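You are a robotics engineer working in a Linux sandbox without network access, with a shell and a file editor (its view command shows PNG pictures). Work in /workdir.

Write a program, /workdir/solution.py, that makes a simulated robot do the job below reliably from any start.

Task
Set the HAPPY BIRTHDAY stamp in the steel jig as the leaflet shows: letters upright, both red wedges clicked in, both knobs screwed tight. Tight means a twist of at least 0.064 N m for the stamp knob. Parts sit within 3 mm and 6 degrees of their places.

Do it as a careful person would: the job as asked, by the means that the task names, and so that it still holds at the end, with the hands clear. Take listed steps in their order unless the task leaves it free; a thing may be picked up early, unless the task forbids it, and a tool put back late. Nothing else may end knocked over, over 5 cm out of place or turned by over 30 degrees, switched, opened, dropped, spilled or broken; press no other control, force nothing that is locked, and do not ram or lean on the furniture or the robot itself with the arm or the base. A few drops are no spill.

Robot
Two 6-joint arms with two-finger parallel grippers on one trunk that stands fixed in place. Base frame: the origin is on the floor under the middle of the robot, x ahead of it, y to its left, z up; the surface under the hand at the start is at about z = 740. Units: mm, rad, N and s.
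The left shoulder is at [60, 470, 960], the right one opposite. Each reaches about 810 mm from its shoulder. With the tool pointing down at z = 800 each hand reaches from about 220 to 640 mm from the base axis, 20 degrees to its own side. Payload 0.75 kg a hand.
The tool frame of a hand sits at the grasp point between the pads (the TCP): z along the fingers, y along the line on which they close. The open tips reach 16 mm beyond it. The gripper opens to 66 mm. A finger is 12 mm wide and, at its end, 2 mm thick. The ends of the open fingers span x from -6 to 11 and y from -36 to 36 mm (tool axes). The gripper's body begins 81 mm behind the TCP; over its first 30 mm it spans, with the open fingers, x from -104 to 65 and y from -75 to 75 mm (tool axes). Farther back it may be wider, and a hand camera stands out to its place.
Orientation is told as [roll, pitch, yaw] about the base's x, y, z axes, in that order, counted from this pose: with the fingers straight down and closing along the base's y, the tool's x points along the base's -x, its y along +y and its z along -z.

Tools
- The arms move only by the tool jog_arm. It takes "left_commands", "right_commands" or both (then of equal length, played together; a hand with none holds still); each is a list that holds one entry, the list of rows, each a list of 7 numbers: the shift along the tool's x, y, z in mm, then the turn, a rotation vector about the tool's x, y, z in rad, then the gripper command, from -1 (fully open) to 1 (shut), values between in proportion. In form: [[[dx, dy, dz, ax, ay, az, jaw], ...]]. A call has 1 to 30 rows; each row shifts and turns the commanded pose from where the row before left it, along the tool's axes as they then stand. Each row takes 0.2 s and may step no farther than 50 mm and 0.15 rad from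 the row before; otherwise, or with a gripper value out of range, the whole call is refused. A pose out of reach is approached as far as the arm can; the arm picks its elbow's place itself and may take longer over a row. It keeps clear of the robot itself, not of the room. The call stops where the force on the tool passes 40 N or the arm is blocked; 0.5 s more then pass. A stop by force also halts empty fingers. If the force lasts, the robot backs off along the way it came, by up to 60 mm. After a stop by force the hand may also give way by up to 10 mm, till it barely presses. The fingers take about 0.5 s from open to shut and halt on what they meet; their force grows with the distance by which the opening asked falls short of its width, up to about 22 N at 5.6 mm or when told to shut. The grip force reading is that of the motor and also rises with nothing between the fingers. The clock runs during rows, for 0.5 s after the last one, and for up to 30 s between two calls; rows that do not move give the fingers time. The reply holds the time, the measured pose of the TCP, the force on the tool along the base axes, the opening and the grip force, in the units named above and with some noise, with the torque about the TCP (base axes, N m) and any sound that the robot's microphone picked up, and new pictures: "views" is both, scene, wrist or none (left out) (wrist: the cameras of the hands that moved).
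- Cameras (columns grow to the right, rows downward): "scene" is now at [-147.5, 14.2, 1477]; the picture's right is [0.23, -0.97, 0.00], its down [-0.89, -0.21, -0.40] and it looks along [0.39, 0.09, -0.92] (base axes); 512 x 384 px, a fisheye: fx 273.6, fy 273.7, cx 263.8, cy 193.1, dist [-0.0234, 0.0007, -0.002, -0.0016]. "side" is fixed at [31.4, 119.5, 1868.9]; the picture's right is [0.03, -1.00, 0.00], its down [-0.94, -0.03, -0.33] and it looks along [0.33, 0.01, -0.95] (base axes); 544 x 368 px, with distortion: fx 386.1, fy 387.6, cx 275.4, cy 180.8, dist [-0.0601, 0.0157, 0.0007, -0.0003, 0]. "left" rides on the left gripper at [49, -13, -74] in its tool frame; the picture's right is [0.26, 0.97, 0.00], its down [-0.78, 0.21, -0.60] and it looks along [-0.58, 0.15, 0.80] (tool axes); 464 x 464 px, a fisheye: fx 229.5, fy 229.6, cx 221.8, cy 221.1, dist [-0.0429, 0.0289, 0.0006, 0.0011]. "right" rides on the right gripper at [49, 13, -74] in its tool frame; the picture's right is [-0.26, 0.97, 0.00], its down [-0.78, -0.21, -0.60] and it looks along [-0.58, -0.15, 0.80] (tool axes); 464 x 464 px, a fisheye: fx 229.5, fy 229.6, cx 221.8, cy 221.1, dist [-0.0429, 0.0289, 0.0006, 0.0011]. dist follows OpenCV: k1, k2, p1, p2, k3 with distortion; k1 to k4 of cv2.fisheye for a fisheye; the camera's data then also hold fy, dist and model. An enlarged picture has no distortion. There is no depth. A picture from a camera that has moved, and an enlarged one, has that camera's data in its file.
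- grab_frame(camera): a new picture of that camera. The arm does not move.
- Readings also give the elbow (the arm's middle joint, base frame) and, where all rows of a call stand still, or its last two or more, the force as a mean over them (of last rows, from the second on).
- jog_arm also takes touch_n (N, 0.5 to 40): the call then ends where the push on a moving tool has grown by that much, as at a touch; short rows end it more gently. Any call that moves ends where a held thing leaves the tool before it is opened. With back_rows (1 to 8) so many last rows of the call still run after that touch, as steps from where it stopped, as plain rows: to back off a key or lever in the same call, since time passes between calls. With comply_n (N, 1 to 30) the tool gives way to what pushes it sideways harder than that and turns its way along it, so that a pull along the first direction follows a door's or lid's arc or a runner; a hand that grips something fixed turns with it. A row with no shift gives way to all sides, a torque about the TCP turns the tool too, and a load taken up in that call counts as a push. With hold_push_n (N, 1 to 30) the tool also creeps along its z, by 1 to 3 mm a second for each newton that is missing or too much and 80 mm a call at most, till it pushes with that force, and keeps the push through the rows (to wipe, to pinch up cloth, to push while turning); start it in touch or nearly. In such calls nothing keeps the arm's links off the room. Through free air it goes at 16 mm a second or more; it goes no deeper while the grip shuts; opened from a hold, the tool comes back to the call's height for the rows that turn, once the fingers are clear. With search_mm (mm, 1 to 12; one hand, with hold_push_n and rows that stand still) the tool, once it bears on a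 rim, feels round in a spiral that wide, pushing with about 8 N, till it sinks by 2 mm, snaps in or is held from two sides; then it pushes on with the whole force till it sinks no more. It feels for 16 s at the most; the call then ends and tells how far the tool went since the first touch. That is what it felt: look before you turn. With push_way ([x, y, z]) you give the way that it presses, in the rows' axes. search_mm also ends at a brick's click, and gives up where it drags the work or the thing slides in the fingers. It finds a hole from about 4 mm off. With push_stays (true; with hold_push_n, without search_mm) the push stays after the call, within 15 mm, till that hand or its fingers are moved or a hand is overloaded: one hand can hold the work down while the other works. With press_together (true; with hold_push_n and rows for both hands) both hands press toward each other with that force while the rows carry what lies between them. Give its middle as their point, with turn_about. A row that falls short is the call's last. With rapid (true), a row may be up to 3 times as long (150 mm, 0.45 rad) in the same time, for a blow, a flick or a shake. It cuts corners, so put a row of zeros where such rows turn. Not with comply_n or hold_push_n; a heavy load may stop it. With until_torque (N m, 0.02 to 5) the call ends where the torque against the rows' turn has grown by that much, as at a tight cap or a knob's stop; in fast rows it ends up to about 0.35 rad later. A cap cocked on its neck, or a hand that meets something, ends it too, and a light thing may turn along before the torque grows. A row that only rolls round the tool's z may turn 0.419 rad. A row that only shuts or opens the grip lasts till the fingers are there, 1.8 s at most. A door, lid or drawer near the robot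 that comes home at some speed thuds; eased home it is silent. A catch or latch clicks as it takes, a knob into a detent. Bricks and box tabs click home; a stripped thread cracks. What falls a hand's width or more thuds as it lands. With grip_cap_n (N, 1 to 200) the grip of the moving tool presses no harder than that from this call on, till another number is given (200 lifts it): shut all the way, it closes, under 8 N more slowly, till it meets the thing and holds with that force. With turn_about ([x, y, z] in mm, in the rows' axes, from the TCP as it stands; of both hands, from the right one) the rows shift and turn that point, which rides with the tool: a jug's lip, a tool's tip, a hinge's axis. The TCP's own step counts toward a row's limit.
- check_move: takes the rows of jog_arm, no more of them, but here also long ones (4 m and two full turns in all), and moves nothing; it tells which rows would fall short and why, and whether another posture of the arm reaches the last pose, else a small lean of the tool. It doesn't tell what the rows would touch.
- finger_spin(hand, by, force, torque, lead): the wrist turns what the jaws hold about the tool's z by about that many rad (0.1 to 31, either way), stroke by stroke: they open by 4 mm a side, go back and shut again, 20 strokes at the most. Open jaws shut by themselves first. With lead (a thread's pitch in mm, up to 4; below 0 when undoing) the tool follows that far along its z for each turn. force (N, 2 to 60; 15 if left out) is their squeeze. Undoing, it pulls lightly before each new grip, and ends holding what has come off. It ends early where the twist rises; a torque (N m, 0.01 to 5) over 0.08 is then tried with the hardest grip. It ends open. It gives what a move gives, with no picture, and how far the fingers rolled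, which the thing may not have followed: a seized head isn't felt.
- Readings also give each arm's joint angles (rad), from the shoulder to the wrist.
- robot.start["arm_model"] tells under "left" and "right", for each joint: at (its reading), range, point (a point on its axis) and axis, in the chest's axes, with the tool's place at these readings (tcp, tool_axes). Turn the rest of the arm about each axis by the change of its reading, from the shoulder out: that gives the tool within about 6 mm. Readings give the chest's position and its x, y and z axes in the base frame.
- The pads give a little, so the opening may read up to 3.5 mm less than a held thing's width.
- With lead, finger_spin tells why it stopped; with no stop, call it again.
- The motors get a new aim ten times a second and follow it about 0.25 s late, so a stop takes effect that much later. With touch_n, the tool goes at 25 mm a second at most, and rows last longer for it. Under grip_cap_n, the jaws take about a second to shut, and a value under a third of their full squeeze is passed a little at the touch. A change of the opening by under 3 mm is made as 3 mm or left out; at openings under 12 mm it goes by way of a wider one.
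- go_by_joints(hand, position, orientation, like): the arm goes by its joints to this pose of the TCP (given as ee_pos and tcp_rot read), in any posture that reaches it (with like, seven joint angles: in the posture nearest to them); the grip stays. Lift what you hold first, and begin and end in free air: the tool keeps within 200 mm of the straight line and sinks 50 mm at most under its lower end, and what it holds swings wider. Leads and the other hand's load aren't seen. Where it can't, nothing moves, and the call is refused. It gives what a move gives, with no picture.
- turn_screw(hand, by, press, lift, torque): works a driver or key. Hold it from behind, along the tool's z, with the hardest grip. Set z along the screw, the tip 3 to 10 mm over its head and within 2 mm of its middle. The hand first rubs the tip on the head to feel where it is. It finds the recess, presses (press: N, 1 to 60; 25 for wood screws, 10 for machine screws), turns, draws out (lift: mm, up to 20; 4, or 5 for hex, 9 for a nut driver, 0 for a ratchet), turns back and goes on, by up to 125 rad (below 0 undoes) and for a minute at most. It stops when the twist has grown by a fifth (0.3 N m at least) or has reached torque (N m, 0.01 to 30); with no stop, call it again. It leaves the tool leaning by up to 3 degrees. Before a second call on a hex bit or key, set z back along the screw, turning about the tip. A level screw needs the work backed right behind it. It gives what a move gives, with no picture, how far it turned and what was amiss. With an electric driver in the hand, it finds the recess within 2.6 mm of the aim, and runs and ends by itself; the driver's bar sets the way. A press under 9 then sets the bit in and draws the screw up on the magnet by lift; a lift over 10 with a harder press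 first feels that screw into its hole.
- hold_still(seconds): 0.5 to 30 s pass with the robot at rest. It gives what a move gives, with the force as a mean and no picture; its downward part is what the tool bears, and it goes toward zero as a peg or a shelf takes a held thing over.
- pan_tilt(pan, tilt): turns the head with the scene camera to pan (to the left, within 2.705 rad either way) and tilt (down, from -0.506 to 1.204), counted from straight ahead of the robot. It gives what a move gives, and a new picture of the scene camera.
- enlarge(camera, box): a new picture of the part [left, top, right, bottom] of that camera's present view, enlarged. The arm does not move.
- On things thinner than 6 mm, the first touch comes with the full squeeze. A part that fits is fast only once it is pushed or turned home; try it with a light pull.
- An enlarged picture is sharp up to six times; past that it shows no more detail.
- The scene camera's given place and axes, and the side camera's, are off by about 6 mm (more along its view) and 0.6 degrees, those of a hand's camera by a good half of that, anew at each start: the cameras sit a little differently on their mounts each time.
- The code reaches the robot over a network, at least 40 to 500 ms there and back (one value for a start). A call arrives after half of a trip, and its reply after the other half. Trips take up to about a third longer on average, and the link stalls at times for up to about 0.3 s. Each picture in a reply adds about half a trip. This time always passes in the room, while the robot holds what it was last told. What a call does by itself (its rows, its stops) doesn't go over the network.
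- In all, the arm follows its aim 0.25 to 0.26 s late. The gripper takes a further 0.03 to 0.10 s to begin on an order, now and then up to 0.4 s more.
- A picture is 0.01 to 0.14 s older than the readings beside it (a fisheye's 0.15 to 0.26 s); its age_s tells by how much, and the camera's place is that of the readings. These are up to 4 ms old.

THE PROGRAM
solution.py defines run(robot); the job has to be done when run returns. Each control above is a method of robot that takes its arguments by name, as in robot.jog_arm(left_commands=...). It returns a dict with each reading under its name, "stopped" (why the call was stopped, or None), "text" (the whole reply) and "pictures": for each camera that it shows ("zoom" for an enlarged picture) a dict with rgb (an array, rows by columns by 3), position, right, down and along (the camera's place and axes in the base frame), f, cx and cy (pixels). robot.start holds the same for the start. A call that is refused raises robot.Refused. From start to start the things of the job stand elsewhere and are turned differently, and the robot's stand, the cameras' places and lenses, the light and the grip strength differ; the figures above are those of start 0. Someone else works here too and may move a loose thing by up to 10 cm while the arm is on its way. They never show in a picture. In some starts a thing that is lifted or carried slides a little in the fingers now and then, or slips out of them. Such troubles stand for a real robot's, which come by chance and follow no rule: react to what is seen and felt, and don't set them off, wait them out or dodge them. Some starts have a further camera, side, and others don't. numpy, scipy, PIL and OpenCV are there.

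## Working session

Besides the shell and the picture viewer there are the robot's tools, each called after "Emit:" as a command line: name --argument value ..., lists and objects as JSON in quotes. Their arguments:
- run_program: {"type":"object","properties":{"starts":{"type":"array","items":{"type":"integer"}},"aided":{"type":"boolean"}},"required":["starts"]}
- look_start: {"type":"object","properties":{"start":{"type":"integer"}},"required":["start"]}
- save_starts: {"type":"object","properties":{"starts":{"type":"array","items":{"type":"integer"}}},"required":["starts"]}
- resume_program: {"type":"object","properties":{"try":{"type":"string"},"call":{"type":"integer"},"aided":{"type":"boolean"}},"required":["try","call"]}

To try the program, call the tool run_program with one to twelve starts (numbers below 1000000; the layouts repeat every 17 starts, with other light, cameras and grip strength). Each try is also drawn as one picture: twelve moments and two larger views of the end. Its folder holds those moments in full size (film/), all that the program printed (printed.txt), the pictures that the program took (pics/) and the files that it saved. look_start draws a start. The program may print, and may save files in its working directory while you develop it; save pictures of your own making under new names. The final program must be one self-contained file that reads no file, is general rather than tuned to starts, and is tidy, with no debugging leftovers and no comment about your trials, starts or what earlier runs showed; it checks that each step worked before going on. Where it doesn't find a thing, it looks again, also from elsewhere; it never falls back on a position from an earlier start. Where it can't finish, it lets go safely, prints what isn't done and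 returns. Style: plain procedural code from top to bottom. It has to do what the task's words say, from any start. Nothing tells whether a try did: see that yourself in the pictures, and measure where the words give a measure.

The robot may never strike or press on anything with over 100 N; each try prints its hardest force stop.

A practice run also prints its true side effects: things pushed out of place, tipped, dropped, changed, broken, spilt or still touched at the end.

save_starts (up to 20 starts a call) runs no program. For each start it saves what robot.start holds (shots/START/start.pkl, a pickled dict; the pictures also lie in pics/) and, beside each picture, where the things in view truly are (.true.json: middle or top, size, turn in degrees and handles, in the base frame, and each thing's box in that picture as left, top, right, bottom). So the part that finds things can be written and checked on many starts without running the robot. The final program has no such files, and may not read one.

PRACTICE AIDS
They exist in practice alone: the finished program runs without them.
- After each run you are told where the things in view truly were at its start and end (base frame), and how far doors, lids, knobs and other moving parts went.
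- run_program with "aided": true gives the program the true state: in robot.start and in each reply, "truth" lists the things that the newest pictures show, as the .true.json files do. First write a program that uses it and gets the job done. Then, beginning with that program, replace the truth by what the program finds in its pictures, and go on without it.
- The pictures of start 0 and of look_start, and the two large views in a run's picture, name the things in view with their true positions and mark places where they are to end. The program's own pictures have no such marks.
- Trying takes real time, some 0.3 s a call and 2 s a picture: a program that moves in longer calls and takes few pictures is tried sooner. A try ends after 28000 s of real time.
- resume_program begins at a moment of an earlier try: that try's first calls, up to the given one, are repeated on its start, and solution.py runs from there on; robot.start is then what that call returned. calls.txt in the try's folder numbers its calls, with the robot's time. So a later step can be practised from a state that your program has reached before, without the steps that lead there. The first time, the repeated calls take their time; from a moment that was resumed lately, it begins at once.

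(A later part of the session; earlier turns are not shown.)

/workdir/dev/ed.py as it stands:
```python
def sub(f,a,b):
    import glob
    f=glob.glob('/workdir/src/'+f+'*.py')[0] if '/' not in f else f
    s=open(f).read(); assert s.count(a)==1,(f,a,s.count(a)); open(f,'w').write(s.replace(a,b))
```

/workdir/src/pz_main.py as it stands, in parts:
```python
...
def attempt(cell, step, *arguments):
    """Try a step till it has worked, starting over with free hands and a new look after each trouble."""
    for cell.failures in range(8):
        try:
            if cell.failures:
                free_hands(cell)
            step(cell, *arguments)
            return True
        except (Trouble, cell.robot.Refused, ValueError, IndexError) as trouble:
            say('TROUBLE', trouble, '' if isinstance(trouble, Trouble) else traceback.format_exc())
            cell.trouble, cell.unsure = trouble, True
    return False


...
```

Emit:
run_program --starts '[101,102,103,104]'

```text
start 101: the program crashed; ended at 364 s after 157 calls; force stops 0; side effects: none; picture: runs/023_start101/film.png
truly, at the start (base frame, mm): stamp frame middle [712.0, -343.0, 754.0], turned -163.0 degrees; flower stamp middle [586.0, 55.0, 758.0], turned 127.0 degrees; letter h stamp middle [296.0, -411.0, 758.0], turned -103.0 degrees; letter a stamp middle [449.0, -240.0, 758.0], turned 47.0 degrees; letter p stamp middle [510.0, 318.0, 758.0], turned 47.0 degrees; letter p stamp middle [591.0, 145.0, 758.0], turned 16.0 degrees; letter y stamp middle [381.0, 217.0, 758.0], turned -141.0 degrees; flower stamp middle [578.0, -69.0, 758.0], turned -90.0 degrees; letter b stamp middle [420.0, -95.0, 758.0], turned 131.0 degrees; letter i stamp middle [588.0, -9.0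, 758.0], turned 107.0 degrees; letter r stamp middle [657.0, 130.0, 758.0], turned -120.0 degrees; letter t stamp middle [562.0, 216.0, 758.0], turned 25.0 degrees; letter h stamp middle [485.0, 114.0, 758.0], turned -118.0 degrees; letter d stamp middle [685.0, 252.0, 758.0], turned -154.0 degrees; letter a stamp middle [458.0, -401.0, 758.0], turned 128.0 degrees; letter y stamp middle [601.0, -137.0, 758.0], turned -69.0 degrees
truly, at the end (base frame, mm): stamp frame middle [502.0, -82.0, 762.0], turned -90.0 degrees; flower stamp middle [586.0, 55.0, 758.0], turned 127.0 degrees; letter h stamp middle [296.0, -411.0, 758.0], turned -103.0 degrees; letter a stamp middle [449.0, -240.0, 758.0], turned 47.0 degrees; letter p stamp middle [510.0, 318.0, 758.0], turned 47.0 degrees; letter p stamp middle [591.0, 145.0, 758.0], turned 16.0 degrees; letter y stamp middle [381.0, 217.0, 758.0], turned -141.0 degrees; flower stamp middle [578.0, -69.0, 758.0], turned -90.0 degrees; letter b stamp middle [420.0, -95.0, 758.0], turned 131.0 degrees; letter i stamp middle [588.0, -9.0, 758.0], turned 107.0 degrees; letter r stamp middle [657.0, 130.0, 758.0], turned -120.0 degrees; letter t stamp middle [562.0, 216.0, 758.0], turned 25.0 degrees; letter h stamp middle [485.0, 114.0, 758.0], turned -118.0 degrees; letter d stamp middle [685.0, 252.0, 758.0], turned -154.0 degrees; letter a stamp middle [458.0, -401.0, 758.0], turned 128.0 degrees; letter y stamp middle [601.0, -137.0, 758.0], turned -69.0 degrees
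LPPRTYY []
[131 298s] PLAN frame None [ 322. -128.] ('right', 'tilt 0', np.float64(21.0), 4.5, True, array([501., -81.]), 3.8)
[133 314s]   fit r frame share 0.68 [ 0.25 -0.93 -1.79] [0.06 0.08 0.1 ] z -1.9 w 65.7
[142 332s]   fit r frameH share 0.72 [-0.54 -0.41  0.02] [ 0.62 -0.12 -0.06] z 48.8 w 20.7
[142 332s]   fit r frameH share 0.74 [ 0.01  0.   -0.02] [ 0.12 -0.04  0.01] z 48.9 w 20.7
[144 339s]   fit r frameH share 0.77 [0.21 0.12 3.98] [-0.42 -1.82  0.11] z 50.3 w 20.7
[144 339s]   fit r frameH share 0.78 [0.01 0.02 0.03] [ 0.01 -0.02 -0.01] z 50.2 w 20.7
[150 351s]     settle 5 [ 0.1   0.06 -0.42] [-0.11 -0.07 -0.26]
[152 355s]     glide 1 miss [-0.02 -0.38 -0.85] [-0.11 -0.07 -0.03] [-1.3, -2.2, 1.9]
[152 355s]   LOWER True 2 before [  0.18   0.05 -12.45] after [-0.02 -0.38  0.15]
[157 363s]   fit r frame share 0.88 [ 0.5   0.36 -0.92] [-0.4  -0.36  0.2 ] z 7.1 w 65.7
Traceback (most recent call last):
  File "solution.py", line 2076, in run
    _run(_Spy(robot))
    ~~~~^^^^^^^^^^^^^
  File "solution.py", line 1953, in run
    while steps and attempt(cell, *steps[0][1:]):
                    ~~~~~~~^^^^^^^^^^^^^^^^^^^^^
  File "solution.py", line 2041, in attempt
    open('ck%04d_%02d.bin' % (DEV.calls, DEV.step), 'wb').write(_dump(cell))
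                                                                ~~~~~^^^^^^
  File "solution.py", line 2026, in _dump
    b = io.BytesIO(); _P(b).dump((DEV.step, DEV.calls, _state(cell))); return zlib.compress(b.getvalue())
                      ~~~~~~~~~~^^^^^^^^^^^^^^^^^^^^^^^^^^^^^^^^^^^^^
_pickle.PicklingError: Can't pickle <class '<run_path>.Trouble'>: import of module '<run_path>' failed
[157 363s] end; real 165 s
Traceback (most recent call last):
  File "solution.py", line 2083, in run
    DEV.step += 1; open('ck%04d_%02d.bin' % (DEV.calls, DEV.step), 'wb').write(_dump(DEV.cell))
                                                                               ~~~~~^^^^^^^^^^
  File "solution.py", line 2026, in _dump
    b = io.BytesIO(); _P(b).dump((DEV.step, DEV.calls, _state(cell))); return zlib.compress(b.getvalue())
                      ~~~~~~~~~~^^^^^^^^^^^^^^^^^^^^^^^^^^^^^^^^^^^^^
_pickle.PicklingError: Can't pickle <class '<run_path>.Trouble'>: import of module '<run_path>' failed

start 102: the program crashed; ended at 839 s after 466 calls; force stops 0; side effects: none; picture: runs/023_start102/film.png
truly, at the start (base frame, mm): stamp frame middle [587.0, -183.0, 754.0], turned -84.0 degrees; flower stamp middle [552.0, 87.0, 758.0], turned 15.0 degrees; letter h stamp middle [320.0, -451.0, 758.0], turned -106.0 degrees; letter a stamp middle [310.0, -364.0, 758.0], turned -36.0 degrees; letter p stamp middle [341.0, -79.0, 758.0], turned -2.0 degrees; letter p stamp middle [457.0, 260.0, 758.0], turned -176.0 degrees; letter y stamp middle [511.0, 238.0, 758.0], turned -146.0 degrees; flower stamp middle [476.0, -264.0, 758.0], turned 123.0 degrees; letter b stamp middle [419.0, -237.0, 758.0], turned 132.0 degrees; letter i stamp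 middle [612.0, 127.0, 758.0], turned 81.0 degrees; letter r stamp middle [651.0, 182.0, 758.0], turned -177.0 degrees; letter t stamp middle [404.0, 212.0, 758.0], turned 139.0 degrees; letter h stamp middle [390.0, 154.0, 758.0], turned -175.0 degrees; letter d stamp middle [642.0, 353.0, 758.0], turned 180.0 degrees; letter a stamp middle [535.0, -1.0, 758.0], turned -170.0 degrees; letter y stamp middle [608.0, 50.0, 758.0], turned 114.0 degrees
truly, at the end (base frame, mm): stamp frame middle [452.0, -33.0, 762.0], turned -90.0 degrees; flower stamp middle [552.0, 87.0, 758.0], turned 15.0 degrees; letter h stamp middle [320.0, -451.0, 758.0], turned -106.0 degrees; letter a stamp middle [310.0, -364.0, 758.0], turned -36.0 degrees; letter p stamp middle [341.0, -79.0, 758.0], turned -2.0 degrees; letter p stamp middle [457.0, 260.0, 758.0], turned -176.0 degrees; letter y stamp middle [511.0, 238.0, 758.0], turned -146.0 degrees; flower stamp middle [476.0, -264.0, 758.0], turned 123.0 degrees; letter b stamp middle [419.0, -237.0, 758.0], turned 132.0 degrees; letter i stamp middle [612.0, 127.0, 758.0], turned 81.0 degrees; letter r stamp middle [651.0, 182.0, 758.0], turned -177.0 degrees; letter t stamp middle [404.0, 212.0, 758.0], turned 139.0 degrees; letter h stamp middle [390.0, 154.0, 758.0], turned -175.0 degrees; letter d stamp middle [642.0, 353.0, 758.0], turned 180.0 degrees; letter a stamp middle [535.0, -1.0, 758.0], turned -170.0 degrees; letter y stamp middle [608.0, 50.0, 758.0], turned 114.0 degrees
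e 0.84 [ 0.21 -0.16  0.08] [-0.01 -0.05 -0.04] z 47.3 w 20.6
[450 814s]     glide 1 miss [-2.53  0.2  -5.89] [-0.44  0.46  0.08] [9.6, 7.6, 12.2]
[450 814s]   LOWER False 2 before [ -0.27  -0.25 -11.5 ] after [-2.53  0.2  -4.89]
[451 815s]     glide 1 miss [0.29 2.94 4.87] [ 0.36 -0.46  0.23] [1.2, 0.7, -10.2]
[452 815s]   fit r frameH share 0.82 [ 0.07 -0.09 -0.07] [-1.2  -1.74 -0.67] z 28.3 w 20.6
[457 822s]     settle 4 [ 0.13 -0.32 -0.12] [-0.04 -0.06  0.13]
[459 826s]     glide 3 miss [-2.    0.38 -3.7 ] [ 0.06  0.52 -0.4 ] [-5.2, -9.3, 1.3]
[460 830s]     glide 3 miss [-2.13  2.36 -0.61] [ 0.18  0.47 -0.22] [-3.0, -7.7, 1.4]
[461 832s]     glide 1 miss [-2.45  2.47 -2.91] [ 0.18  0.53 -0.22] [-2.8, -4.8, 5.5]
[461 832s]   LOWER True 4 before [  0.14  -0.32 -12.12] after [-2.45  2.47 -1.91]
[466 838s]   fit r frame share 0.85 [ 1.87 -2.04  1.86] [0.35 1.08 0.59] z 9.7 w 65.8
Traceback (most recent call last):
  File "solution.py", line 2076, in run
    _run(_Spy(robot))
    ~~~~^^^^^^^^^^^^^
  File "solution.py", line 1953, in run
    while steps and attempt(cell, *steps[0][1:]):
                    ~~~~~~~^^^^^^^^^^^^^^^^^^^^^
  File "solution.py", line 2041, in attempt
    open('ck%04d_%02d.bin' % (DEV.calls, DEV.step), 'wb').write(_dump(cell))
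                                                                ~~~~~^^^^^^
  File "solution.py", line 2026, in _dump
    b = io.BytesIO(); _P(b).dump((DEV.step, DEV.calls, _state(cell))); return zlib.compress(b.getvalue())
                      ~~~~~~~~~~^^^^^^^^^^^^^^^^^^^^^^^^^^^^^^^^^^^^^
_pickle.PicklingError: Can't pickle <class '<run_path>.Trouble'>: import of module '<run_path>' failed
[466 838s] end; real 424 s
Traceback (most recent call last):
  File "solution.py", line 2083, in run
    DEV.step += 1; open('ck%04d_%02d.bin' % (DEV.calls, DEV.step), 'wb').write(_dump(DEV.cell))
                                                                               ~~~~~^^^^^^^^^^
  File "solution.py", line 2026, in _dump
    b = io.BytesIO(); _P(b).dump((DEV.step, DEV.calls, _state(cell))); return zlib.compress(b.getvalue())
                      ~~~~~~~~~~^^^^^^^^^^^^^^^^^^^^^^^^^^^^^^^^^^^^^
_pickle.PicklingError: Can't pickle <class '<run_path>.Trouble'>: import of module '<run_path>' failed

start 103: the program crashed; ended at 360 s after 150 calls; force stops 0; side effects: none; picture: runs/023_start103/film.png
truly, at the start (base frame, mm): stamp frame middle [709.0, -394.0, 754.0], turned 169.0 degrees; flower stamp middle [557.0, 21.0, 758.0], turned -134.0 degrees; letter h stamp middle [318.0, 57.0, 758.0], turned 23.0 degrees; letter a stamp middle [534.0, -59.0, 758.0], turned 5.0 degrees; letter p stamp middle [565.0, 70.0, 758.0], turned 3.0 degrees; letter p stamp middle [384.0, 74.0, 758.0], turned -132.0 degrees; letter y stamp middle [615.0, 307.0, 758.0], turned 155.0 degrees; flower stamp middle [337.0, -359.0, 758.0], turned 55.0 degrees; letter b stamp middle [610.0, -201.0, 758.0], turned -135.0 degrees; letter i stamp middle [337.0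, 172.0, 758.0], turned -41.0 degrees; letter r stamp middle [388.0, 255.0, 758.0], turned 89.0 degrees; letter t stamp middle [428.0, 288.0, 758.0], turned 75.0 degrees; letter h stamp middle [344.0, 429.0, 758.0], turned 141.0 degrees; letter d stamp middle [585.0, 363.0, 758.0], turned 112.0 degrees; letter a stamp middle [514.0, 131.0, 758.0], turned -34.0 degrees; letter y stamp middle [520.0, 87.0, 758.0], turned -153.0 degrees
truly, at the end (base frame, mm): stamp frame middle [452.0, -32.0, 762.0], turned -90.0 degrees; flower stamp middle [557.0, 21.0, 758.0], turned -134.0 degrees; letter h stamp middle [318.0, 57.0, 758.0], turned 23.0 degrees; letter a stamp middle [534.0, -59.0, 758.0], turned 5.0 degrees; letter p stamp middle [565.0, 70.0, 758.0], turned 3.0 degrees; letter p stamp middle [384.0, 74.0, 758.0], turned -132.0 degrees; letter y stamp middle [615.0, 307.0, 758.0], turned 155.0 degrees; flower stamp middle [474.0, -64.0, 766.0], turned -90.0 degrees; letter b stamp middle [610.0, -201.0, 758.0], turned -135.0 degrees; letter i stamp middle [337.0, 172.0, 758.0], turned -41.0 degrees; letter r stamp middle [388.0, 255.0, 758.0], turned 89.0 degrees; letter t stamp middle [428.0, 288.0, 758.0], turned 75.0 degrees; letter h stamp middle [344.0, 429.0, 758.0], turned 141.0 degrees; letter d stamp middle [585.0, 363.0, 758.0], turned 112.0 degrees; letter a stamp middle [514.0, 131.0, 758.0], turned -34.0 degrees; letter y stamp middle [520.0, 87.0, 758.0], turned -153.0 degrees
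7., -197.,  752.])), ('stamp', None, array([ 374., -317.,  758.]))]
[150 359s]   POSE stamp share 0.05 [ 281.22 -450.74  750.8 ] was [ 281.01 -449.42  751.99] axes z [ 0.5   0.14 -0.86] cpu 28
Traceback (most recent call last):
  File "solution.py", line 2076, in run
    _run(_Spy(robot))
    ~~~~^^^^^^^^^^^^^
  File "solution.py", line 1953, in run
    while steps and attempt(cell, *steps[0][1:]):
                    ~~~~~~~^^^^^^^^^^^^^^^^^^^^^
  File "solution.py", line 2043, in attempt
    return _attempt(cell, step, *a)
  File "solution.py", line 1929, in attempt
    step(cell, *arguments)
    ~~~~^^^^^^^^^^^^^^^^^^
  File "solution.py", line 1750, in set_stamp
    stamps = find(cell, 'stamp', row[number])
  File "solution.py", line 1614, in find
    take_stock(cell)
    ~~~~~~~~~~^^^^^^
  File "solution.py", line 1595, in take_stock
    examine(cell, min(unsure, key=lambda thing: thing.lead))
    ~~~~~~~^^^^^^^^^^^^^^^^^^^^^^^^^^^^^^^^^^^^^^^^^^^^^^^^^
  File "solution.py", line 1573, in examine
    thing.kind, thing.pose, share = pose_in(cell, views, thing)
                                    ~~~~~~~^^^^^^^^^^^^^^^^^^^^
  File "solution.py", line 1986, in g
    if after: after(r, b, *a, **k)
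              ~~~~~^^^^^^^^^^^^^^^
  File "solution.py", line 2066, in _posed
    _keep(f'e{DEV.calls:04d}.pkl', (_state(cell), views, thing, r))
    ~~~~~^^^^^^^^^^^^^^^^^^^^^^^^^^^^^^^^^^^^^^^^^^^^^^^^^^^^^^^^^^
  File "solution.py", line 1990, in _keep
    with open(name, 'wb') as f: _P(f).dump(x)
                                ~~~~~~~~~~^^^
_pickle.PicklingError: Can't pickle <class '<run_path>.Trouble'>: import of module '<run_path>' failed
[150 359s] end; real 189 s
Traceback (most recent call last):
  File "solution.py", line 2083, in run
    DEV.step += 1; open('ck%04d_%02d.bin' % (DEV.calls, DEV.step), 'wb').write(_dump(DEV.cell))
                                                                               ~~~~~^^^^^^^^^^
  File "solution.py", line 2026, in _dump
    b = io.BytesIO(); _P(b).dump((DEV.step, DEV.calls, _state(cell))); return zlib.compress(b.getvalue())
                      ~~~~~~~~~~^^^^^^^^^^^^^^^^^^^^^^^^^^^^^^^^^^^^^
_pickle.PicklingError: Can't pickle <class '<run_path>.Trouble'>: import of module '<run_path>' failed

start 104: the program crashed; ended at 356 s after 179 calls; force stops 0; side effects: none; picture: runs/023_start104/film.png
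truly, at the start (base frame, mm): stamp frame middle [286.0, -66.0, 754.0], turned 89.0 degrees; flower stamp middle [552.0, 401.0, 758.0], turned -178.0 degrees; letter h stamp middle [474.0, -254.0, 758.0], turned -151.0 degrees; letter a stamp middle [514.0, -205.0, 758.0], turned 161.0 degrees; letter p stamp middle [316.0, 138.0, 758.0], turned 150.0 degrees; letter p stamp middle [575.0, 260.0, 758.0], turned 165.0 degrees; letter y stamp middle [520.0, 7.0, 758.0], turned 162.0 degrees; flower stamp middle [369.0, -324.0, 758.0], turned 67.0 degrees; letter b stamp middle [423.0, -319.0, 758.0], turned -124.0 degrees; letter i stamp middle [630.0, 250.0, 758.0], turned -159.0 degrees; letter r stamp middle [438.0, 289.0, 758.0], turned -3.0 degrees; letter t stamp middle [346.0, 278.0, 758.0], turned 30.0 degrees; letter h stamp middle [552.0, -97.0, 758.0], turned 143.0 degrees; letter d stamp middle [618.0, 113.0, 758.0], turned -124.0 degrees; letter a stamp middle [498.0, -412.0, 758.0], turned -137.0 degrees; letter y stamp middle [571.0, 99.0, 758.0], turned 54.0 degrees
truly, at the end (base frame, mm): stamp frame middle [452.0, -33.0, 762.0], turned -90.0 degrees; flower stamp middle [552.0, 401.0, 758.0], turned -178.0 degrees; letter h stamp middle [474.0, -254.0, 758.0], turned -151.0 degrees; letter a stamp middle [514.0, -205.0, 758.0], turned 161.0 degrees; letter p stamp middle [316.0, 138.0, 758.0], turned 150.0 degrees; letter p stamp middle [575.0, 260.0, 758.0], turned 165.0 degrees; letter y stamp middle [520.0, 7.0, 758.0], turned 162.0 degrees; flower stamp middle [369.0, -324.0, 758.0], turned 67.0 degrees; letter b stamp middle [423.0, -319.0, 758.0], turned -124.0 degrees; letter i stamp middle [630.0, 250.0, 758.0], turned -159.0 degrees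; letter r stamp middle [438.0, 289.0, 758.0], turned -3.0 degrees; letter t stamp middle [346.0, 278.0, 758.0], turned 30.0 degrees; letter h stamp middle [552.0, -97.0, 758.0], turned 143.0 degrees; letter d stamp middle [618.0, 113.0, 758.0], turned -124.0 degrees; letter a stamp middle [498.0, -412.0, 758.0], turned -137.0 degrees; letter y stamp middle [571.0, 99.0, 758.0], turned 54.0 degrees
[139 283s]   fit r frameH share 0.82 [ 0.16 -0.05 -0.  ] [-0.08 -0.   -0.05] z 48.2 w 20.7
[155 307s] survey {'leaflet': 0, 'jig': 0, 'frame': 1, 'wedge': 2, 'knob': 2} **AABDEHHIKLPPRTYY []
[155 307s] PLAN frame None [ 316. -159.] ('right', 'tilt 0', np.float64(21.0), 4.5, True, array([445., -31.]), 3.8)
[157 319s]   fit r frame share 0.82 [ 0.73 -1.2   0.37] [0.15 0.17 0.2 ] z 0.6 w 65.8
[165 331s]     settle 5 [-1.34 -0.16  0.12] [-0.05  0.12  0.11]
[168 335s]   fit r frameH share 0.89 [ 0.14 -0.23  0.04] [ 0.24 -0.28  0.08] z 50.0 w 20.7
[170 342s]   fit r frameH share 0.82 [-0.11  0.18  0.06] [-0.06 -0.1  -0.03] z 50.2 w 20.7
[174 348s]     glide 1 miss [-0.18 -0.36 -1.6 ] [-0.   -0.05  0.12] [-1.3, -1.5, 2.8]
[174 348s]   LOWER True 2 before [  0.57   0.44 -11.56] after [-0.18 -0.36 -0.6 ]
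[179 356s]   fit r frame share 0.83 [0.43 0.17 0.65] [-0.17  0.08 -0.15] z 9.0 w 65.8
Traceback (most recent call last):
  File "solution.py", line 2076, in run
    _run(_Spy(robot))
    ~~~~^^^^^^^^^^^^^
  File "solution.py", line 1953, in run
    while steps and attempt(cell, *steps[0][1:]):
                    ~~~~~~~^^^^^^^^^^^^^^^^^^^^^
  File "solution.py", line 2041, in attempt
    open('ck%04d_%02d.bin' % (DEV.calls, DEV.step), 'wb').write(_dump(cell))
                                                                ~~~~~^^^^^^
  File "solution.py", line 2026, in _dump
    b = io.BytesIO(); _P(b).dump((DEV.step, DEV.calls, _state(cell))); return zlib.compress(b.getvalue())
                      ~~~~~~~~~~^^^^^^^^^^^^^^^^^^^^^^^^^^^^^^^^^^^^^
_pickle.PicklingError: Can't pickle <class '<run_path>.Trouble'>: import of module '<run_path>' failed
[179 356s] end; real 172 s
Traceback (most recent call last):
  File "solution.py", line 2083, in run
    DEV.step += 1; open('ck%04d_%02d.bin' % (DEV.calls, DEV.step), 'wb').write(_dump(DEV.cell))
                                                                               ~~~~~^^^^^^^^^^
  File "solution.py", line 2026, in _dump
    b = io.BytesIO(); _P(b).dump((DEV.step, DEV.calls, _state(cell))); return zlib.compress(b.getvalue())
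                      ~~~~~~~~~~^^^^^^^^^^^^^^^^^^^^^^^^^^^^^^^^^^^^^
_pickle.PicklingError: Can't pickle <class '<run_path>.Trouble'>: import of module '<run_path>' failed
```

```bash
cd /workdir; python3 - <<'E'
exec(open('dev/ed.py').read())
sub('pz', "cell.trouble, cell.unsure = trouble, True", "cell.trouble, cell.unsure = str(trouble), True")
E
for s in 101 102; do echo == $s; grep -v '^ *File\|^    [a-z~]\|Traceback' runs/023_start$s/printed.txt | cut -c1-260 | head -150; done
```

```text
== 101
[0 0s] STEP 1 calibrate
[10 10s] survey {'leaflet': 1, 'jig': 1, 'frame': 1, 'wedge': 2, 'knob': 2} **AABDEHHIKLPPRTYY []
[11 10s] fingers left 13
[37 91s] fingers right 13
[62 158s] adjust 4 36 (array([ 0.14, -0.14,  0.13, -0.08,  0.67, -0.43]), array([-1.96,  4.18,  1.44]), array([-0.29,  0.35, -0.34])) (array([ 0.14, -0.15,  0.  ,  0.04,  0.2 ,  0.34]), array([-1.1 , -1.28, -3.41]), array([-0.33,  0.34,  0.27]))
[63 169s] STEP 2 fetch_hemmed_in
[70 169s] survey {'leaflet': 1, 'jig': 1, 'frame': 1, 'wedge': 2, 'knob': 2} **AABDEHHIKLPPRTYY []
[70 169s] STEP 3 set_frame
[70 169s] PLAN frame None [ 713. -341.] ('right', 'tilt 25', np.float64(21.0), 4.5, True, array([501., -81.]), 5.3)
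[72 186s]   fit r frame share 0.84 [-0.69 -0.28  0.93] [ 0.23 -0.45  0.25] z 0.9 w 66.0
[80 202s]   fit r frameH share 0.79 [-0.47 -0.29 -0.36] [-0.48 -0.75 -0.11] z 44.6 w 20.7
[80 202s]   fit r frameH share 0.80 [ 0.01 -0.03  0.02] [0.14 0.01 0.03] z 44.6 w 20.7
[82 208s]   fit r frameH share 0.75 [0.22 0.03 0.11] [ 0.09  0.15 -0.07] z 54.2 w 20.7
[82 208s]   fit r frameH share 0.75 [0. 0. 0.] [ 0.01  0.   -0.01] z 54.2 w 20.7
[87 218s]     settle 4 [-0.44 -0.19 -0.27] [-0.17  0.18 -0.18]
[89 223s]     glide 3 miss [-0.15  0.18 -1.32] [-0.17  0.18 -0.12] [-13.3, -7.8, 1.2]
[90 225s]     glide 1 miss [-1.04  0.37 -3.72] [-0.17  0.07 -0.05] [-15.2, -10.7, 4.9]
[90 225s]   LOWER False 3 before [ -0.41  -0.21 -12.32] after [-1.04  0.37 -2.72]
[91 227s]     glide 1 miss [-0.83  0.16  1.62] [-0.05 -0.08  0.28] [8.6, 5.8, -9.1]
[92 227s]   fit r frameH share 0.73 [1.51 0.1  3.77] [ 0.17  1.97 -0.17] z 27.3 w 20.7
[92 227s]   fit r frameH share 0.72 [ 0.05 -0.01  0.02] [ 0.12  0.05 -0.03] z 27.3 w 20.7
[98 238s]     settle 5 [ 0.98 -0.21 -0.44] [ 0.14 -0.18 -0.41]
[100 243s]     glide 3 miss [-1.77 -1.1  -2.51] [-0.5   0.48  0.15] [-12.1, -8.5, 0.4]
[101 245s]     glide 1 miss [-2.34 -1.6  -6.61] [-0.5   0.63  0.17] [-6.0, -6.5, 7.1]
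[101 245s]   LOWER False 3 before [  1.12  -0.18 -12.4 ] after [-2.34 -1.6  -5.61]
[102 247s]     glide 1 miss [-0.34 -0.37  1.43] [-0.09  0.12  0.03] [1.7, 1.9, -9.4]
[103 247s]   fit r frameH share 0.79 [-0.16  0.15  0.07] [-0.08 -0.07 -0.08] z 31.7 w 20.7
[103 247s]   fit r frameH share 0.80 [-0.01  0.01  0.02] [-0.    0.   -0.01] z 31.7 w 20.7
[108 258s]     glide 1 miss [-0.92  0.03 -5.51] [-0.27  0.09 -0.09] [-7.4, -6.7, 8.0]
[108 258s]   LOWER False 2 before [  0.59  -0.49 -12.3 ] after [-0.92  0.03 -4.51]
[109 260s]     glide 1 miss [0.65 1.21 3.67] [ 0.25 -0.21 -0.07] [0.1, 1.0, -10.5]
[109 260s] TROUBLE the frame does not go into the jig 
[111 264s]     glide 1 miss [1.4  1.   3.45] [ 0.12 -0.26 -0.13] [0.8, 0.5, -10.2]
[111 264s]   ASIDE frame
[112 264s]   fit r frameH share 0.80 [ 0.08 -0.15 -0.03] [-0.63 -0.07  0.17] z 51.0 w 20.7
[131 298s] survey {'leaflet': 0, 'jig': 0, 'frame': 1, 'wedge': 2, 'knob': 2} **AABDEHHIKLPPRTYY []
[131 298s] PLAN frame None [ 322. -128.] ('right', 'tilt 0', np.float64(21.0), 4.5, True, array([501., -81.]), 3.8)
[133 314s]   fit r frame share 0.68 [ 0.25 -0.93 -1.79] [0.06 0.08 0.1 ] z -1.9 w 65.7
[142 332s]   fit r frameH share 0.72 [-0.54 -0.41  0.02] [ 0.62 -0.12 -0.06] z 48.8 w 20.7
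[142 332s]   fit r frameH share 0.74 [ 0.01  0.   -0.02] [ 0.12 -0.04  0.01] z 48.9 w 20.7
[144 339s]   fit r frameH share 0.77 [0.21 0.12 3.98] [-0.42 -1.82  0.11] z 50.3 w 20.7
[144 339s]   fit r frameH share 0.78 [0.01 0.02 0.03] [ 0.01 -0.02 -0.01] z 50.2 w 20.7
[150 351s]     settle 5 [ 0.1   0.06 -0.42] [-0.11 -0.07 -0.26]
[152 355s]     glide 1 miss [-0.02 -0.38 -0.85] [-0.11 -0.07 -0.03] [-1.3, -2.2, 1.9]
[152 355s]   LOWER True 2 before [  0.18   0.05 -12.45] after [-0.02 -0.38  0.15]
[157 363s]   fit r frame share 0.88 [ 0.5   0.36 -0.92] [-0.4  -0.36  0.2 ] z 7.1 w 65.7
    _run(_Spy(robot))
                    ~~~~~~~^^^^^^^^^^^^^^^^^^^^^
                                                                ~~~~~^^^^^^
                      ~~~~~~~~~~^^^^^^^^^^^^^^^^^^^^^^^^^^^^^^^^^^^^^
_pickle.PicklingError: Can't pickle <class '<run_path>.Trouble'>: import of module '<run_path>' failed
[157 363s] end; real 165 s
    DEV.step += 1; open('ck%04d_%02d.bin' % (DEV.calls, DEV.step), 'wb').write(_dump(DEV.cell))
                                                                               ~~~~~^^^^^^^^^^
                      ~~~~~~~~~~^^^^^^^^^^^^^^^^^^^^^^^^^^^^^^^^^^^^^
_pickle.PicklingError: Can't pickle <class '<run_path>.Trouble'>: import of module '<run_path>' failed
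== 102
[0 0s] STEP 1 calibrate
[10 8s] survey {'leaflet': 1, 'jig': 1, 'frame': 1, 'wedge': 2, 'knob': 2} **AABDEHHIKLPPRTYY []
[11 8s] fingers left 13
[36 63s] fingers right 13
[65 131s] adjust 4 27 (array([-0.83,  0.22, -0.42,  0.69, -0.68,  1.17]), array([-3.76, -0.07, -3.86]), array([-0.17,  0.19, -0.23])) (array([-0.95,  0.22,  0.24,  1.44, -0.02,  0.87]), array([-0.79,  5.16,  0.09]), array([-0.21,  1.58, -0.43]))
[66 140s] STEP 2 fetch_hemmed_in
[73 140s] survey {'leaflet': 1, 'jig': 1, 'frame': 1, 'wedge': 2, 'knob': 2} **AABDEHHIKLPPRTYY []
[73 140s] STEP 3 set_frame
[73 140s] PLAN frame None [ 586. -188.] ('right', 'tilt 10', np.float64(21.0), 4.5, True, array([452., -37.]), 4.6)
[75 154s]   fit r frame share 0.79 [0.23 2.3  1.82] [-0.51 -0.52  0.38] z 1.6 w 66.0
[82 165s]   fit r frameH share 0.92 [-0.07 -1.36 -0.16] [ 0.34 -0.39 -0.02] z 45.8 w 20.6
[84 168s]   fit r frameH share 0.85 [ 0.01  0.03 -0.11] [-0.36  0.03  0.02] z 56.8 w 20.6
[88 176s]     glide 3 miss [ 0.38 -2.46 -2.34] [-0.31  0.01 -0.24] [-11.8, -9.5, 2.5]
[89 177s]     glide 1 miss [ 0.3  -2.11 -3.6 ] [-0.19 -0.16 -0.09] [-11.6, -10.1, 3.9]
[89 177s]   LOWER False 3 before [ -0.5   -0.08 -11.58] after [ 0.3  -2.11 -2.6 ]
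[90 179s]     glide 1 miss [1.44 1.15 6.63] [ 0.72 -0.67 -0.25] [0.3, 0.5, -9.7]
[91 179s]   fit r frameH share 0.78 [ 0.04 -0.04  0.11] [-0.43 -0.19 -0.59] z 26.4 w 20.6
[91 179s]   fit r frameH share 0.77 [-0.02 -0.01 -0.01] [-0.08  0.   -0.02] z 26.4 w 20.6
[96 188s]     glide 3 miss [ 0.25 -1.35 -3.24] [-0.56  0.36 -0.24] [-6.4, -6.9, 1.4]
[97 192s]     glide 3 miss [ 0.31 -1.16 -3.35] [-0.55  0.25 -0.03] [-9.9, -10.1, 2.3]
[98 197s]     glide 3 miss [ 0.27 -2.28 -2.57] [-0.56 -0.03 -0.2 ] [-9.5, -9.5, 0.0]
[99 198s]     glide 1 miss [-0.54 -2.61 -4.12] [-0.5   0.31 -0.25] [2.1, 1.1, 2.5]
[99 198s]   LOWER False 5 before [ -0.55   0.77 -11.82] after [-0.54 -2.61 -3.12]
[100 200s]     glide 1 miss [3.35 0.98 3.76] [ 0.34 -0.55 -0.47] [2.6, 1.6, -9.6]
[101 200s]   fit r frameH share 0.78 [-0.02 -0.13  0.27] [-0.25 -0.77 -0.18] z 29.2 w 20.6
[101 200s]   fit r frameH share 0.78 [-0.   -0.02 -0.01] [-0.06 -0.01 -0.02] z 29.2 w 20.6
[107 210s]     glide 3 miss [ 0.29 -2.3  -1.67] [-0.62  0.36 -0.18] [-9.1, -8.4, 1.3]
[108 212s]     glide 1 miss [ 0.08 -1.99 -3.48] [-0.62  0.3  -0.07] [-11.9, -9.6, 5.6]
[108 212s]   LOWER False 3 before [ -0.76   0.11 -12.43] after [ 0.08 -1.99 -2.48]
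[109 214s]     glide 1 miss [0.87 0.78 5.3 ] [ 0.34 -0.11  0.06] [5.3, 5.2, -9.1]
[109 214s] TROUBLE the frame does not go into the jig 
[111 216s]     glide 1 miss [1.93 1.44 6.68] [ 0.32 -0.52 -0.27] [0.4, 1.1, -9.9]
[111 216s]   ASIDE frame
[112 216s]   fit r frameH share 0.76 [ 0.17 -0.03 -0.03] [-0.53  0.3  -0.37] z 46.9 w 20.6
[112 216s]   fit r frameH share 0.76 [-0.03 -0.02 -0.02] [-0.12  0.02 -0.02] z 46.9 w 20.6
[129 238s] survey {'leaflet': 0, 'jig': 0, 'frame': 1, 'wedge': 2, 'knob': 2} **AABDEHHIKLPPRTYY []
[129 238s] PLAN frame None [ 532. -421.] ('right', 'tilt 0', np.float64(21.0), 4.5, True, array([452., -37.]), 3.7)
[131 251s]   fit r frame share 0.92 [2.47 2.98 2.08] [-0.89  0.04  0.53] z 1.9 w 65.8
[138 262s]   fit r frameH share 0.89 [ 0.92 -1.38 -0.12] [ 0.3   0.09 -0.34] z 48.7 w 20.6
[140 266s]   fit r frameH share 0.76 [-0.35 -0.08 -0.06] [ 0.03 -0.13  0.06] z 46.6 w 20.6
[140 266s]   fit r frameH share 0.76 [-0.   -0.01  0.  ] [-0.01  0.    0.01] z 46.6 w 20.6
[146 274s]     settle 5 [-1.21 -1.1  -1.23] [-0.17  0.26  0.06]
[148 278s]     glide 3 miss [ 0.36 -2.03 -2.95] [-0.86  0.27 -0.06] [-1.6, -0.9, 3.7]
[149 282s]     glide 3 miss [ 0.83 -1.98 -2.8 ] [-0.69  0.1  -0.07] [-13.2, -11.9, 2.0]
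[150 287s]     glide 3 miss [ 0.54 -2.36 -3.16] [-0.69  0.44 -0.18] [-11.9, -11.2, 1.4]
[150 287s]   LOWER False 4 before [ -1.26  -1.12 -13.27] after [ 0.54 -2.36 -6.16]
[151 289s]     glide 1 miss [0.53 2.24 3.43] [-0.01 -0.31 -0.07] [5.8, 6.2, -8.6]
[152 289s]   fit r frameH share 0.77 [-0.38 -0.1   0.97] [ 0.04 -2.72 -0.28] z 28.4 w 20.6
[152 289s]   fit r frameH share 0.78 [ 0.47  0.04 -0.14] [-0.12 -0.18 -0.1 ] z 28.5 w 20.6
[157 298s]     glide 3 miss [ 0.05 -2.6  -2.54] [-0.48  0.05 -0.03] [-12.6, -12.9, 2.0]
[158 299s]     glide 1 miss [-0.   -3.13 -3.3 ] [-0.36  0.05 -0.14] [-4.2, -3.6, 3.5]
[158 299s]   LOWER False 3 before [  0.42   0.24 -11.75] after [-0.   -3.13 -2.3 ]
[159 301s]     glide 1 miss [ 1.06 -1.62  2.66] [-0.2  -0.08  0.09] [8.7, 9.4, -7.8]
[160 301s]   fit r frameH share 0.77 [ 0.08 -0.06  0.35] [ 0.02 -1.01 -0.08] z 30.1 w 20.6
[160 301s]   fit r frameH share 0.77 [-0.04  0.01  0.01] [ 0.01 -0.   -0.  ] z 30.1 w 20.6
[164 308s]     glide 3 miss [ 0.8  -1.48 -3.19] [-0.44  0.01 -0.18] [-12.6, -12.2, 1.5]
[165 312s]     glide 3 miss [ 0.58 -1.55 -3.06] [-0.38  0.07 -0.18] [-13.7, -12.3, 1.8]
[166 317s]     glide 3 miss [ 0.62 -2.03 -2.84] [-0.38  0.3  -0.28] [-13.0, -12.0, 1.4]
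[166 317s]   LOWER False 4 before [  0.21   0.25 -12.5 ] after [ 0.62 -2.03 -5.84]
[167 319s]     glide 1 miss [0.48 1.84 3.85] [ 0.24 -0.35  0.14] [0.1, 0.5, -10.2]
[167 319s] TROUBLE the frame does not go into the jig 
[169 322s]     glide 1 miss [1.91 1.52 4.27] [ 0.27 -0.47 -0.09] [1.3, 1.6, -8.5]
[169 322s]   ASIDE frame
[170 322s]   fit r frameH share 0.81 [-0.13  0.03  0.53] [-0.37 -2.53 -0.14] z 49.6 w 20.6
[186 342s] survey {'leaflet': 0, 'jig': 0, 'frame': 1, 'wedge': 2, 'knob': 2} **AABDEHHIKLPPRTYY []
[186 342s] PLAN frame None [ 508. -450.] ('right', 'tilt 0', np.float64(21.0), 4.5, True, array([452., -37.]), 3.9)
[188 355s]   fit r frame share 0.92 [2.2  3.   2.17] [-0.97 -0.06  0.49] z 2.0 w 65.8
[196 368s]   fit r frameH share 0.89 [ 1.48 -1.31 -0.68] [-0.04  0.21 -0.25] z 49.2 w 20.6
[198 372s]   fit r frameH share 0.76 [-0.18 -0.13  0.06] [0.08 0.07 0.16] z 44.0 w 20.6
[198 372s]   fit r frameH share 0.76 [-0.01 -0.01  0.01] [0.01 0.01 0.01] z 44.0 w 20.6
[202 379s]     glide 3 miss [ 0.71 -2.34 -2.89] [-0.27 -0.11 -0.02] [-13.8, -14.4, 2.4]
[203 383s]     glide 3 miss [ 0.86 -2.06 -3.22] [-0.38  0.17  0.11] [-11.3, -12.1, 2.1]
[204 388s]     glide 3 miss [ 0.61 -2.17 -2.83] [-0.33 -0.23  0.1 ] [-14.6, -13.9, 1.7]
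[204 388s]   LOWER False 4 before [ -0.67   0.33 -11.39] after [ 0.61 -2.17 -5.83]
[205 390s]     glide 1 miss [-0.42  0.14  2.3 ] [ 0.   -0.35  0.04] [10.3, 11.4, -8.5]
[206 390s]   fit r frameH share 0.76 [-0.61 -0.06  0.97] [-0.03 -2.46 -0.41] z 29.6 w 20.6
[206 390s]   fit r frameH share 0.78 [ 0.67  0.03 -0.12] [-0.14 -0.19 -0.1 ] z 29.8 w 20.6
[211 399s]     glide 3 miss [-0.4  -1.17 -2.95] [-0.14  0.33 -0.23] [-8.4, -9.8, 1.8]
[212 403s]     glide 3 miss [ 0.13 -1.27 -3.06] [-0.37  0.22 -0.23] [-13.2, -12.5, 1.2]
[213 408s]     glide 3 miss [-0.49 -0.99 -3.17] [-0.15  0.1  -0.3 ] [-12.9, -13.9, 1.4]
[213 408s]   LOWER False 4 before [ -0.1   -0.65 -11.88] after [-0.49 -0.99 -6.17]
[214 409s]     glide 1 miss [1.12 1.32 4.06] [ 0.25 -0.2   0.04] [3.2, 2.6, -9.1]
[215 409s]   fit r frameH share 0.78 [-0.12  0.04  0.59] [ 0.09 -2.76 -0.21] z 28.3 w 20.6
[215 409s]   fit r frameH share 0.77 [0.03 0.01 0.  ] [ 0.03 -0.03 -0.01] z 28.3 w 20.6
[220 418s]     glide 3 miss [ 0.13 -2.09 -2.69] [-0.59  0.12 -0.09] [-12.2, -12.7, 1.1]
[221 422s]     glide 3 miss [ 0.29 -2.3  -2.7 ] [-0.59  0.06 -0.21] [-10.9, -10.8, 1.2]
[222 427s]     glide 3 miss [ 0.25 -2.17 -2.99] [-0.82  0.12 -0.2 ] [-11.1, -11.8, 0.9]
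[222 427s]   LOWER False 4 before [  0.09   0.24 -12.56] after [ 0.25 -2.17 -5.99]
[223 429s]     glide 1 miss [ 0.11 -0.17  2.38] [-0.09 -0.47  0.08] [0.3, 1.4, -9.5]
[223 429s] TROUBLE the frame does not go into the jig 
[225 432s]     glide 1 miss [-0.04  0.11  2.77] [-0.02 -0.42  0.18] [0.1, 0.7, -9.0]
[225 432s]   ASIDE frame
[226 432s]   fit r frameH share 0.81 [ 0.07 -0.18  0.76] [-0.37 -2.71 -0.09] z 51.9 w 20.6
[242 452s] survey {'leaflet': 0, 'jig': 0, 'frame': 1, 'wedge': 2, 'knob': 2} **AABDEHHIKLPPRTYY []
[242 452s] PLAN frame None [ 523. -417.] ('right', 'tilt 5', np.float64(21.0), 4.5, True, array([452., -37.]), 4.1)
[244 464s]   fit r frame share 0.83 [ 1.22 -2.16  1.93] [0.82 0.56 0.62] z 1.8 w 65.8
[251 475s]   fit r frameH share 0.84 [ 1.17 -1.46 -0.5 ] [-0.21 -0.26 -0.26] z 48.6 w 20.6
[253 479s]   fit r frameH share 0.81 [ 0.13 -0.16  0.24] [0.08 0.2  0.13] z 49.6 w 20.6
[259 487s] TROUBLE the right hand does not get where it is sent 
[261 490s]     glide 1 miss [0.87 2.91 5.41] [ 0.66 -0.59 -0.09] [1.2, 0.0, -9.2]
[261 490s]   ASIDE frame
[262 490s]   fit r frameH share 0.80 [ 0.02  0.03 -0.13] [-0.19 -0.17 -0.11] z 47.8 w 20.6
[262 490s]   fit r frameH share 0.80 [-0.   -0.01 -0.01] [-0.06  0.    0.01] z 47.8 w 20.6
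[279 515s] survey {'leaflet': 0, 'jig': 0, 'frame': 1, 'wedge': 2, 'knob': 2} **AABDEHHIKLPPRTYY []
[279 515s] PLAN frame None [ 511. -436.] ('right', 'tilt 5', np.float64(21.0), 4.5, True, array([452., -37.]), 4.2)
[281 526s]   fit r frame share 0.91 [ 1.69 -1.06  2.71] [0.62 0.47 0.38] z 2.6 w 65.8
[289 539s]   fit r frameH share 0.91 [ 0.58 -1.45 -0.08] [-0.34  0.03 -0.32] z 49.1 w 20.6
[291 544s]   fit r frameH share 0.82 [-0.17 -0.14  0.16] [-0.52  0.13  0.03] z 51.1 w 20.6
[296 551s]     settle 4 [-0.08  0.54 -0.77] [-0.02 -0.03 -0.  ]
[298 554s]     glide 1 miss [-0.18 -2.82 -4.07] [-0.48  0.72 -0.3 ] [-2.1, -2.1, 3.5]
[298 554s]   LOWER False 2 before [ -0.07   0.53 -12.77] after [-0.18 -2.82 -3.07]
[299 556s]     glide 1 miss [ 1.61 -0.35  3.37] [ 0.21 -0.04  0.08] [1.1, 0.9, -8.9]
[300 556s]   fit r frameH share 0.76 [-0.07  0.22  0.08] [-0.48 -0.17 -0.2 ] z 29.8 w 20.6
[300 556s]   fit r frameH share 0.78 [-0.02  0.01 -0.01] [-0.05 -0.01 -0.02] z 29.8 w 20.6
[306 565s]     settle 5 [ 0.12 -0.48 -0.88] [-0.18  0.06 -0.21]
[308 568s]     glide 1 miss [-0.38 -3.47 -3.88] [-0.29  0.24 -0.18] [1.2, 1.3, 2.5]
[308 568s]   LOWER False 2 before [  0.12  -0.5  -12.88] after [-0.38 -3.47 -2.88]
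[309 570s]     glide 1 miss [-1.06 -2.15 -1.05] [-0.06  0.05  0.31] [2.6, 3.0, -7.5]
[310 570s]   fit r frameH share 0.75 [-0.04 -0.14 -0.06] [-0.19 -0.38 -0.29] z 33.9 w 20.6
[310 570s]   fit r frameH share 0.72 [ 0.05 -0.03  0.03] [-0.04 -0.08 -0.03] z 33.9 w 20.6
[316 578s]     glide 1 miss [-0.24 -2.54 -3.  ] [-0.2   0.28 -0.4 ] [-1.0, -0.3, 5.7]
[316 578s]   LOWER False 2 before [ -0.87  -0.06 -12.4 ] after [-0.24 -2.54 -2.  ]
[317 580s]     glide 1 miss [ 1.89 -0.55  3.85] [ 0.48 -0.25 -0.41] [0.9, 0.5, -9.5]
[317 580s] TROUBLE the frame does not go into the jig 
[319 583s]     glide 1 miss [0.57 0.78 4.85] [ 0.62 -0.41 -0.18] [1.1, 1.0, -9.2]
[319 583s]   ASIDE frame
[320 583s]   fit r frameH share 0.79 [ 0.13 -0.03  0.09] [-0.2  -0.45 -0.03] z 49.4 w 20.6
[320 583s]   fit r frameH share 0.80 [-0.   -0.   -0.01] [-0.04 -0.   -0.  ] z 49.4 w 20.6
[337 605s] survey {'leaflet': 0, 'jig': 0, 'frame': 1, 'wedge': 2, 'knob': 2} **AABDEHHIKLPPRTYY []
[337 605s] PLAN frame None [ 520. -448.] ('right', 'tilt 5', np.float64(21.0), 4.5, True, array([452., -37.]), 4.3)
[339 617s]   fit r frame share 0.79 [2.47 3.49 1.67] [-0.78  0.21  0.49] z 1.5 w 65.8
[346 628s]   fit r frameH share 0.89 [ 0.96 -1.35 -0.83] [ 0.05 -0.18 -0.21] z 48.7 w 20.6
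[348 632s]   fit r frameH share 0.77 [-0.03  0.08  0.09] [-0.04  0.09 -0.  ] z 46.4 w 20.6
[348 632s]   fit r frameH share 0.76 [-0.01  0.01  0.01] [ 0.01  0.01 -0.01] z 46.4 w 20.6
[354 641s] TROUBLE the right hand does not get where it is sent 
[356 644s]     glide 1 miss [-1.36 -1.89 -2.55] [-0.01  0.15  0.16] [5.8, 7.0, -8.5]
[356 644s]   ASIDE frame
[357 644s]   fit r frameH share 0.76 [-0.01 -0.28  0.49] [-0.22 -1.77 -0.23] z 56.0 w 20.6
[357 644s]   fit r frameH share 0.76 [ 0.01 -0.02 -0.02] [-0.06 -0.01  0.01] z 56.0 w 20.6
[373 665s] survey {'leaflet': 0, 'jig': 0, 'frame': 1, 'wedge': 2, 'knob': 2} **AABDEHHIKLPPRTYY []
[373 665s] PLAN frame None [ 520. -457.] ('right', 'tilt 10', np.float64(21.0), 4.5, True, array([452., -37.]), 4.4)
[375 677s]   fit r frame share 0.92 [2.4  3.96 1.58] [-0.8   0.03  0.63] z 1.5 w 65.8
[382 688s]   fit r frameH share 0.81 [ 0.9  -1.22 -0.13] [ 0.21 -0.24 -0.4 ] z 48.1 w 20.6
[385 696s]   fit r frameH share 0.84 [-0.79 -0.27  0.46] [0.25 0.18 0.02] z 44.9 w 20.6
[390 705s]     glide 3 miss [-2.23  0.74 -2.06] [-0.12  0.15  0.07] [-11.0, -13.0, 1.6]
[391 706s]     glide 1 miss [-2.33  0.74 -5.96] [-0.12  0.15  0.07] [-9.5, -12.1, 6.4]
[391 706s]   LOWER False 3 before [ -0.55  -0.15 -12.79] after [-2.33  0.74 -4.96]
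[392 708s]     glide 1 miss [-1.2   2.3   2.71] [ 0.39 -0.26  0.17] [6.1, 5.7, -8.6]
[393 708s]   fit r frameH share 0.76 [ 0.39 -0.2   0.22] [-0.46 -2.15 -0.66] z 29.8 w 20.6
[393 708s]   fit r frameH share 0.77 [-0.05 -0.03 -0.01] [-0.22  0.02 -0.01] z 29.8 w 20.6
```

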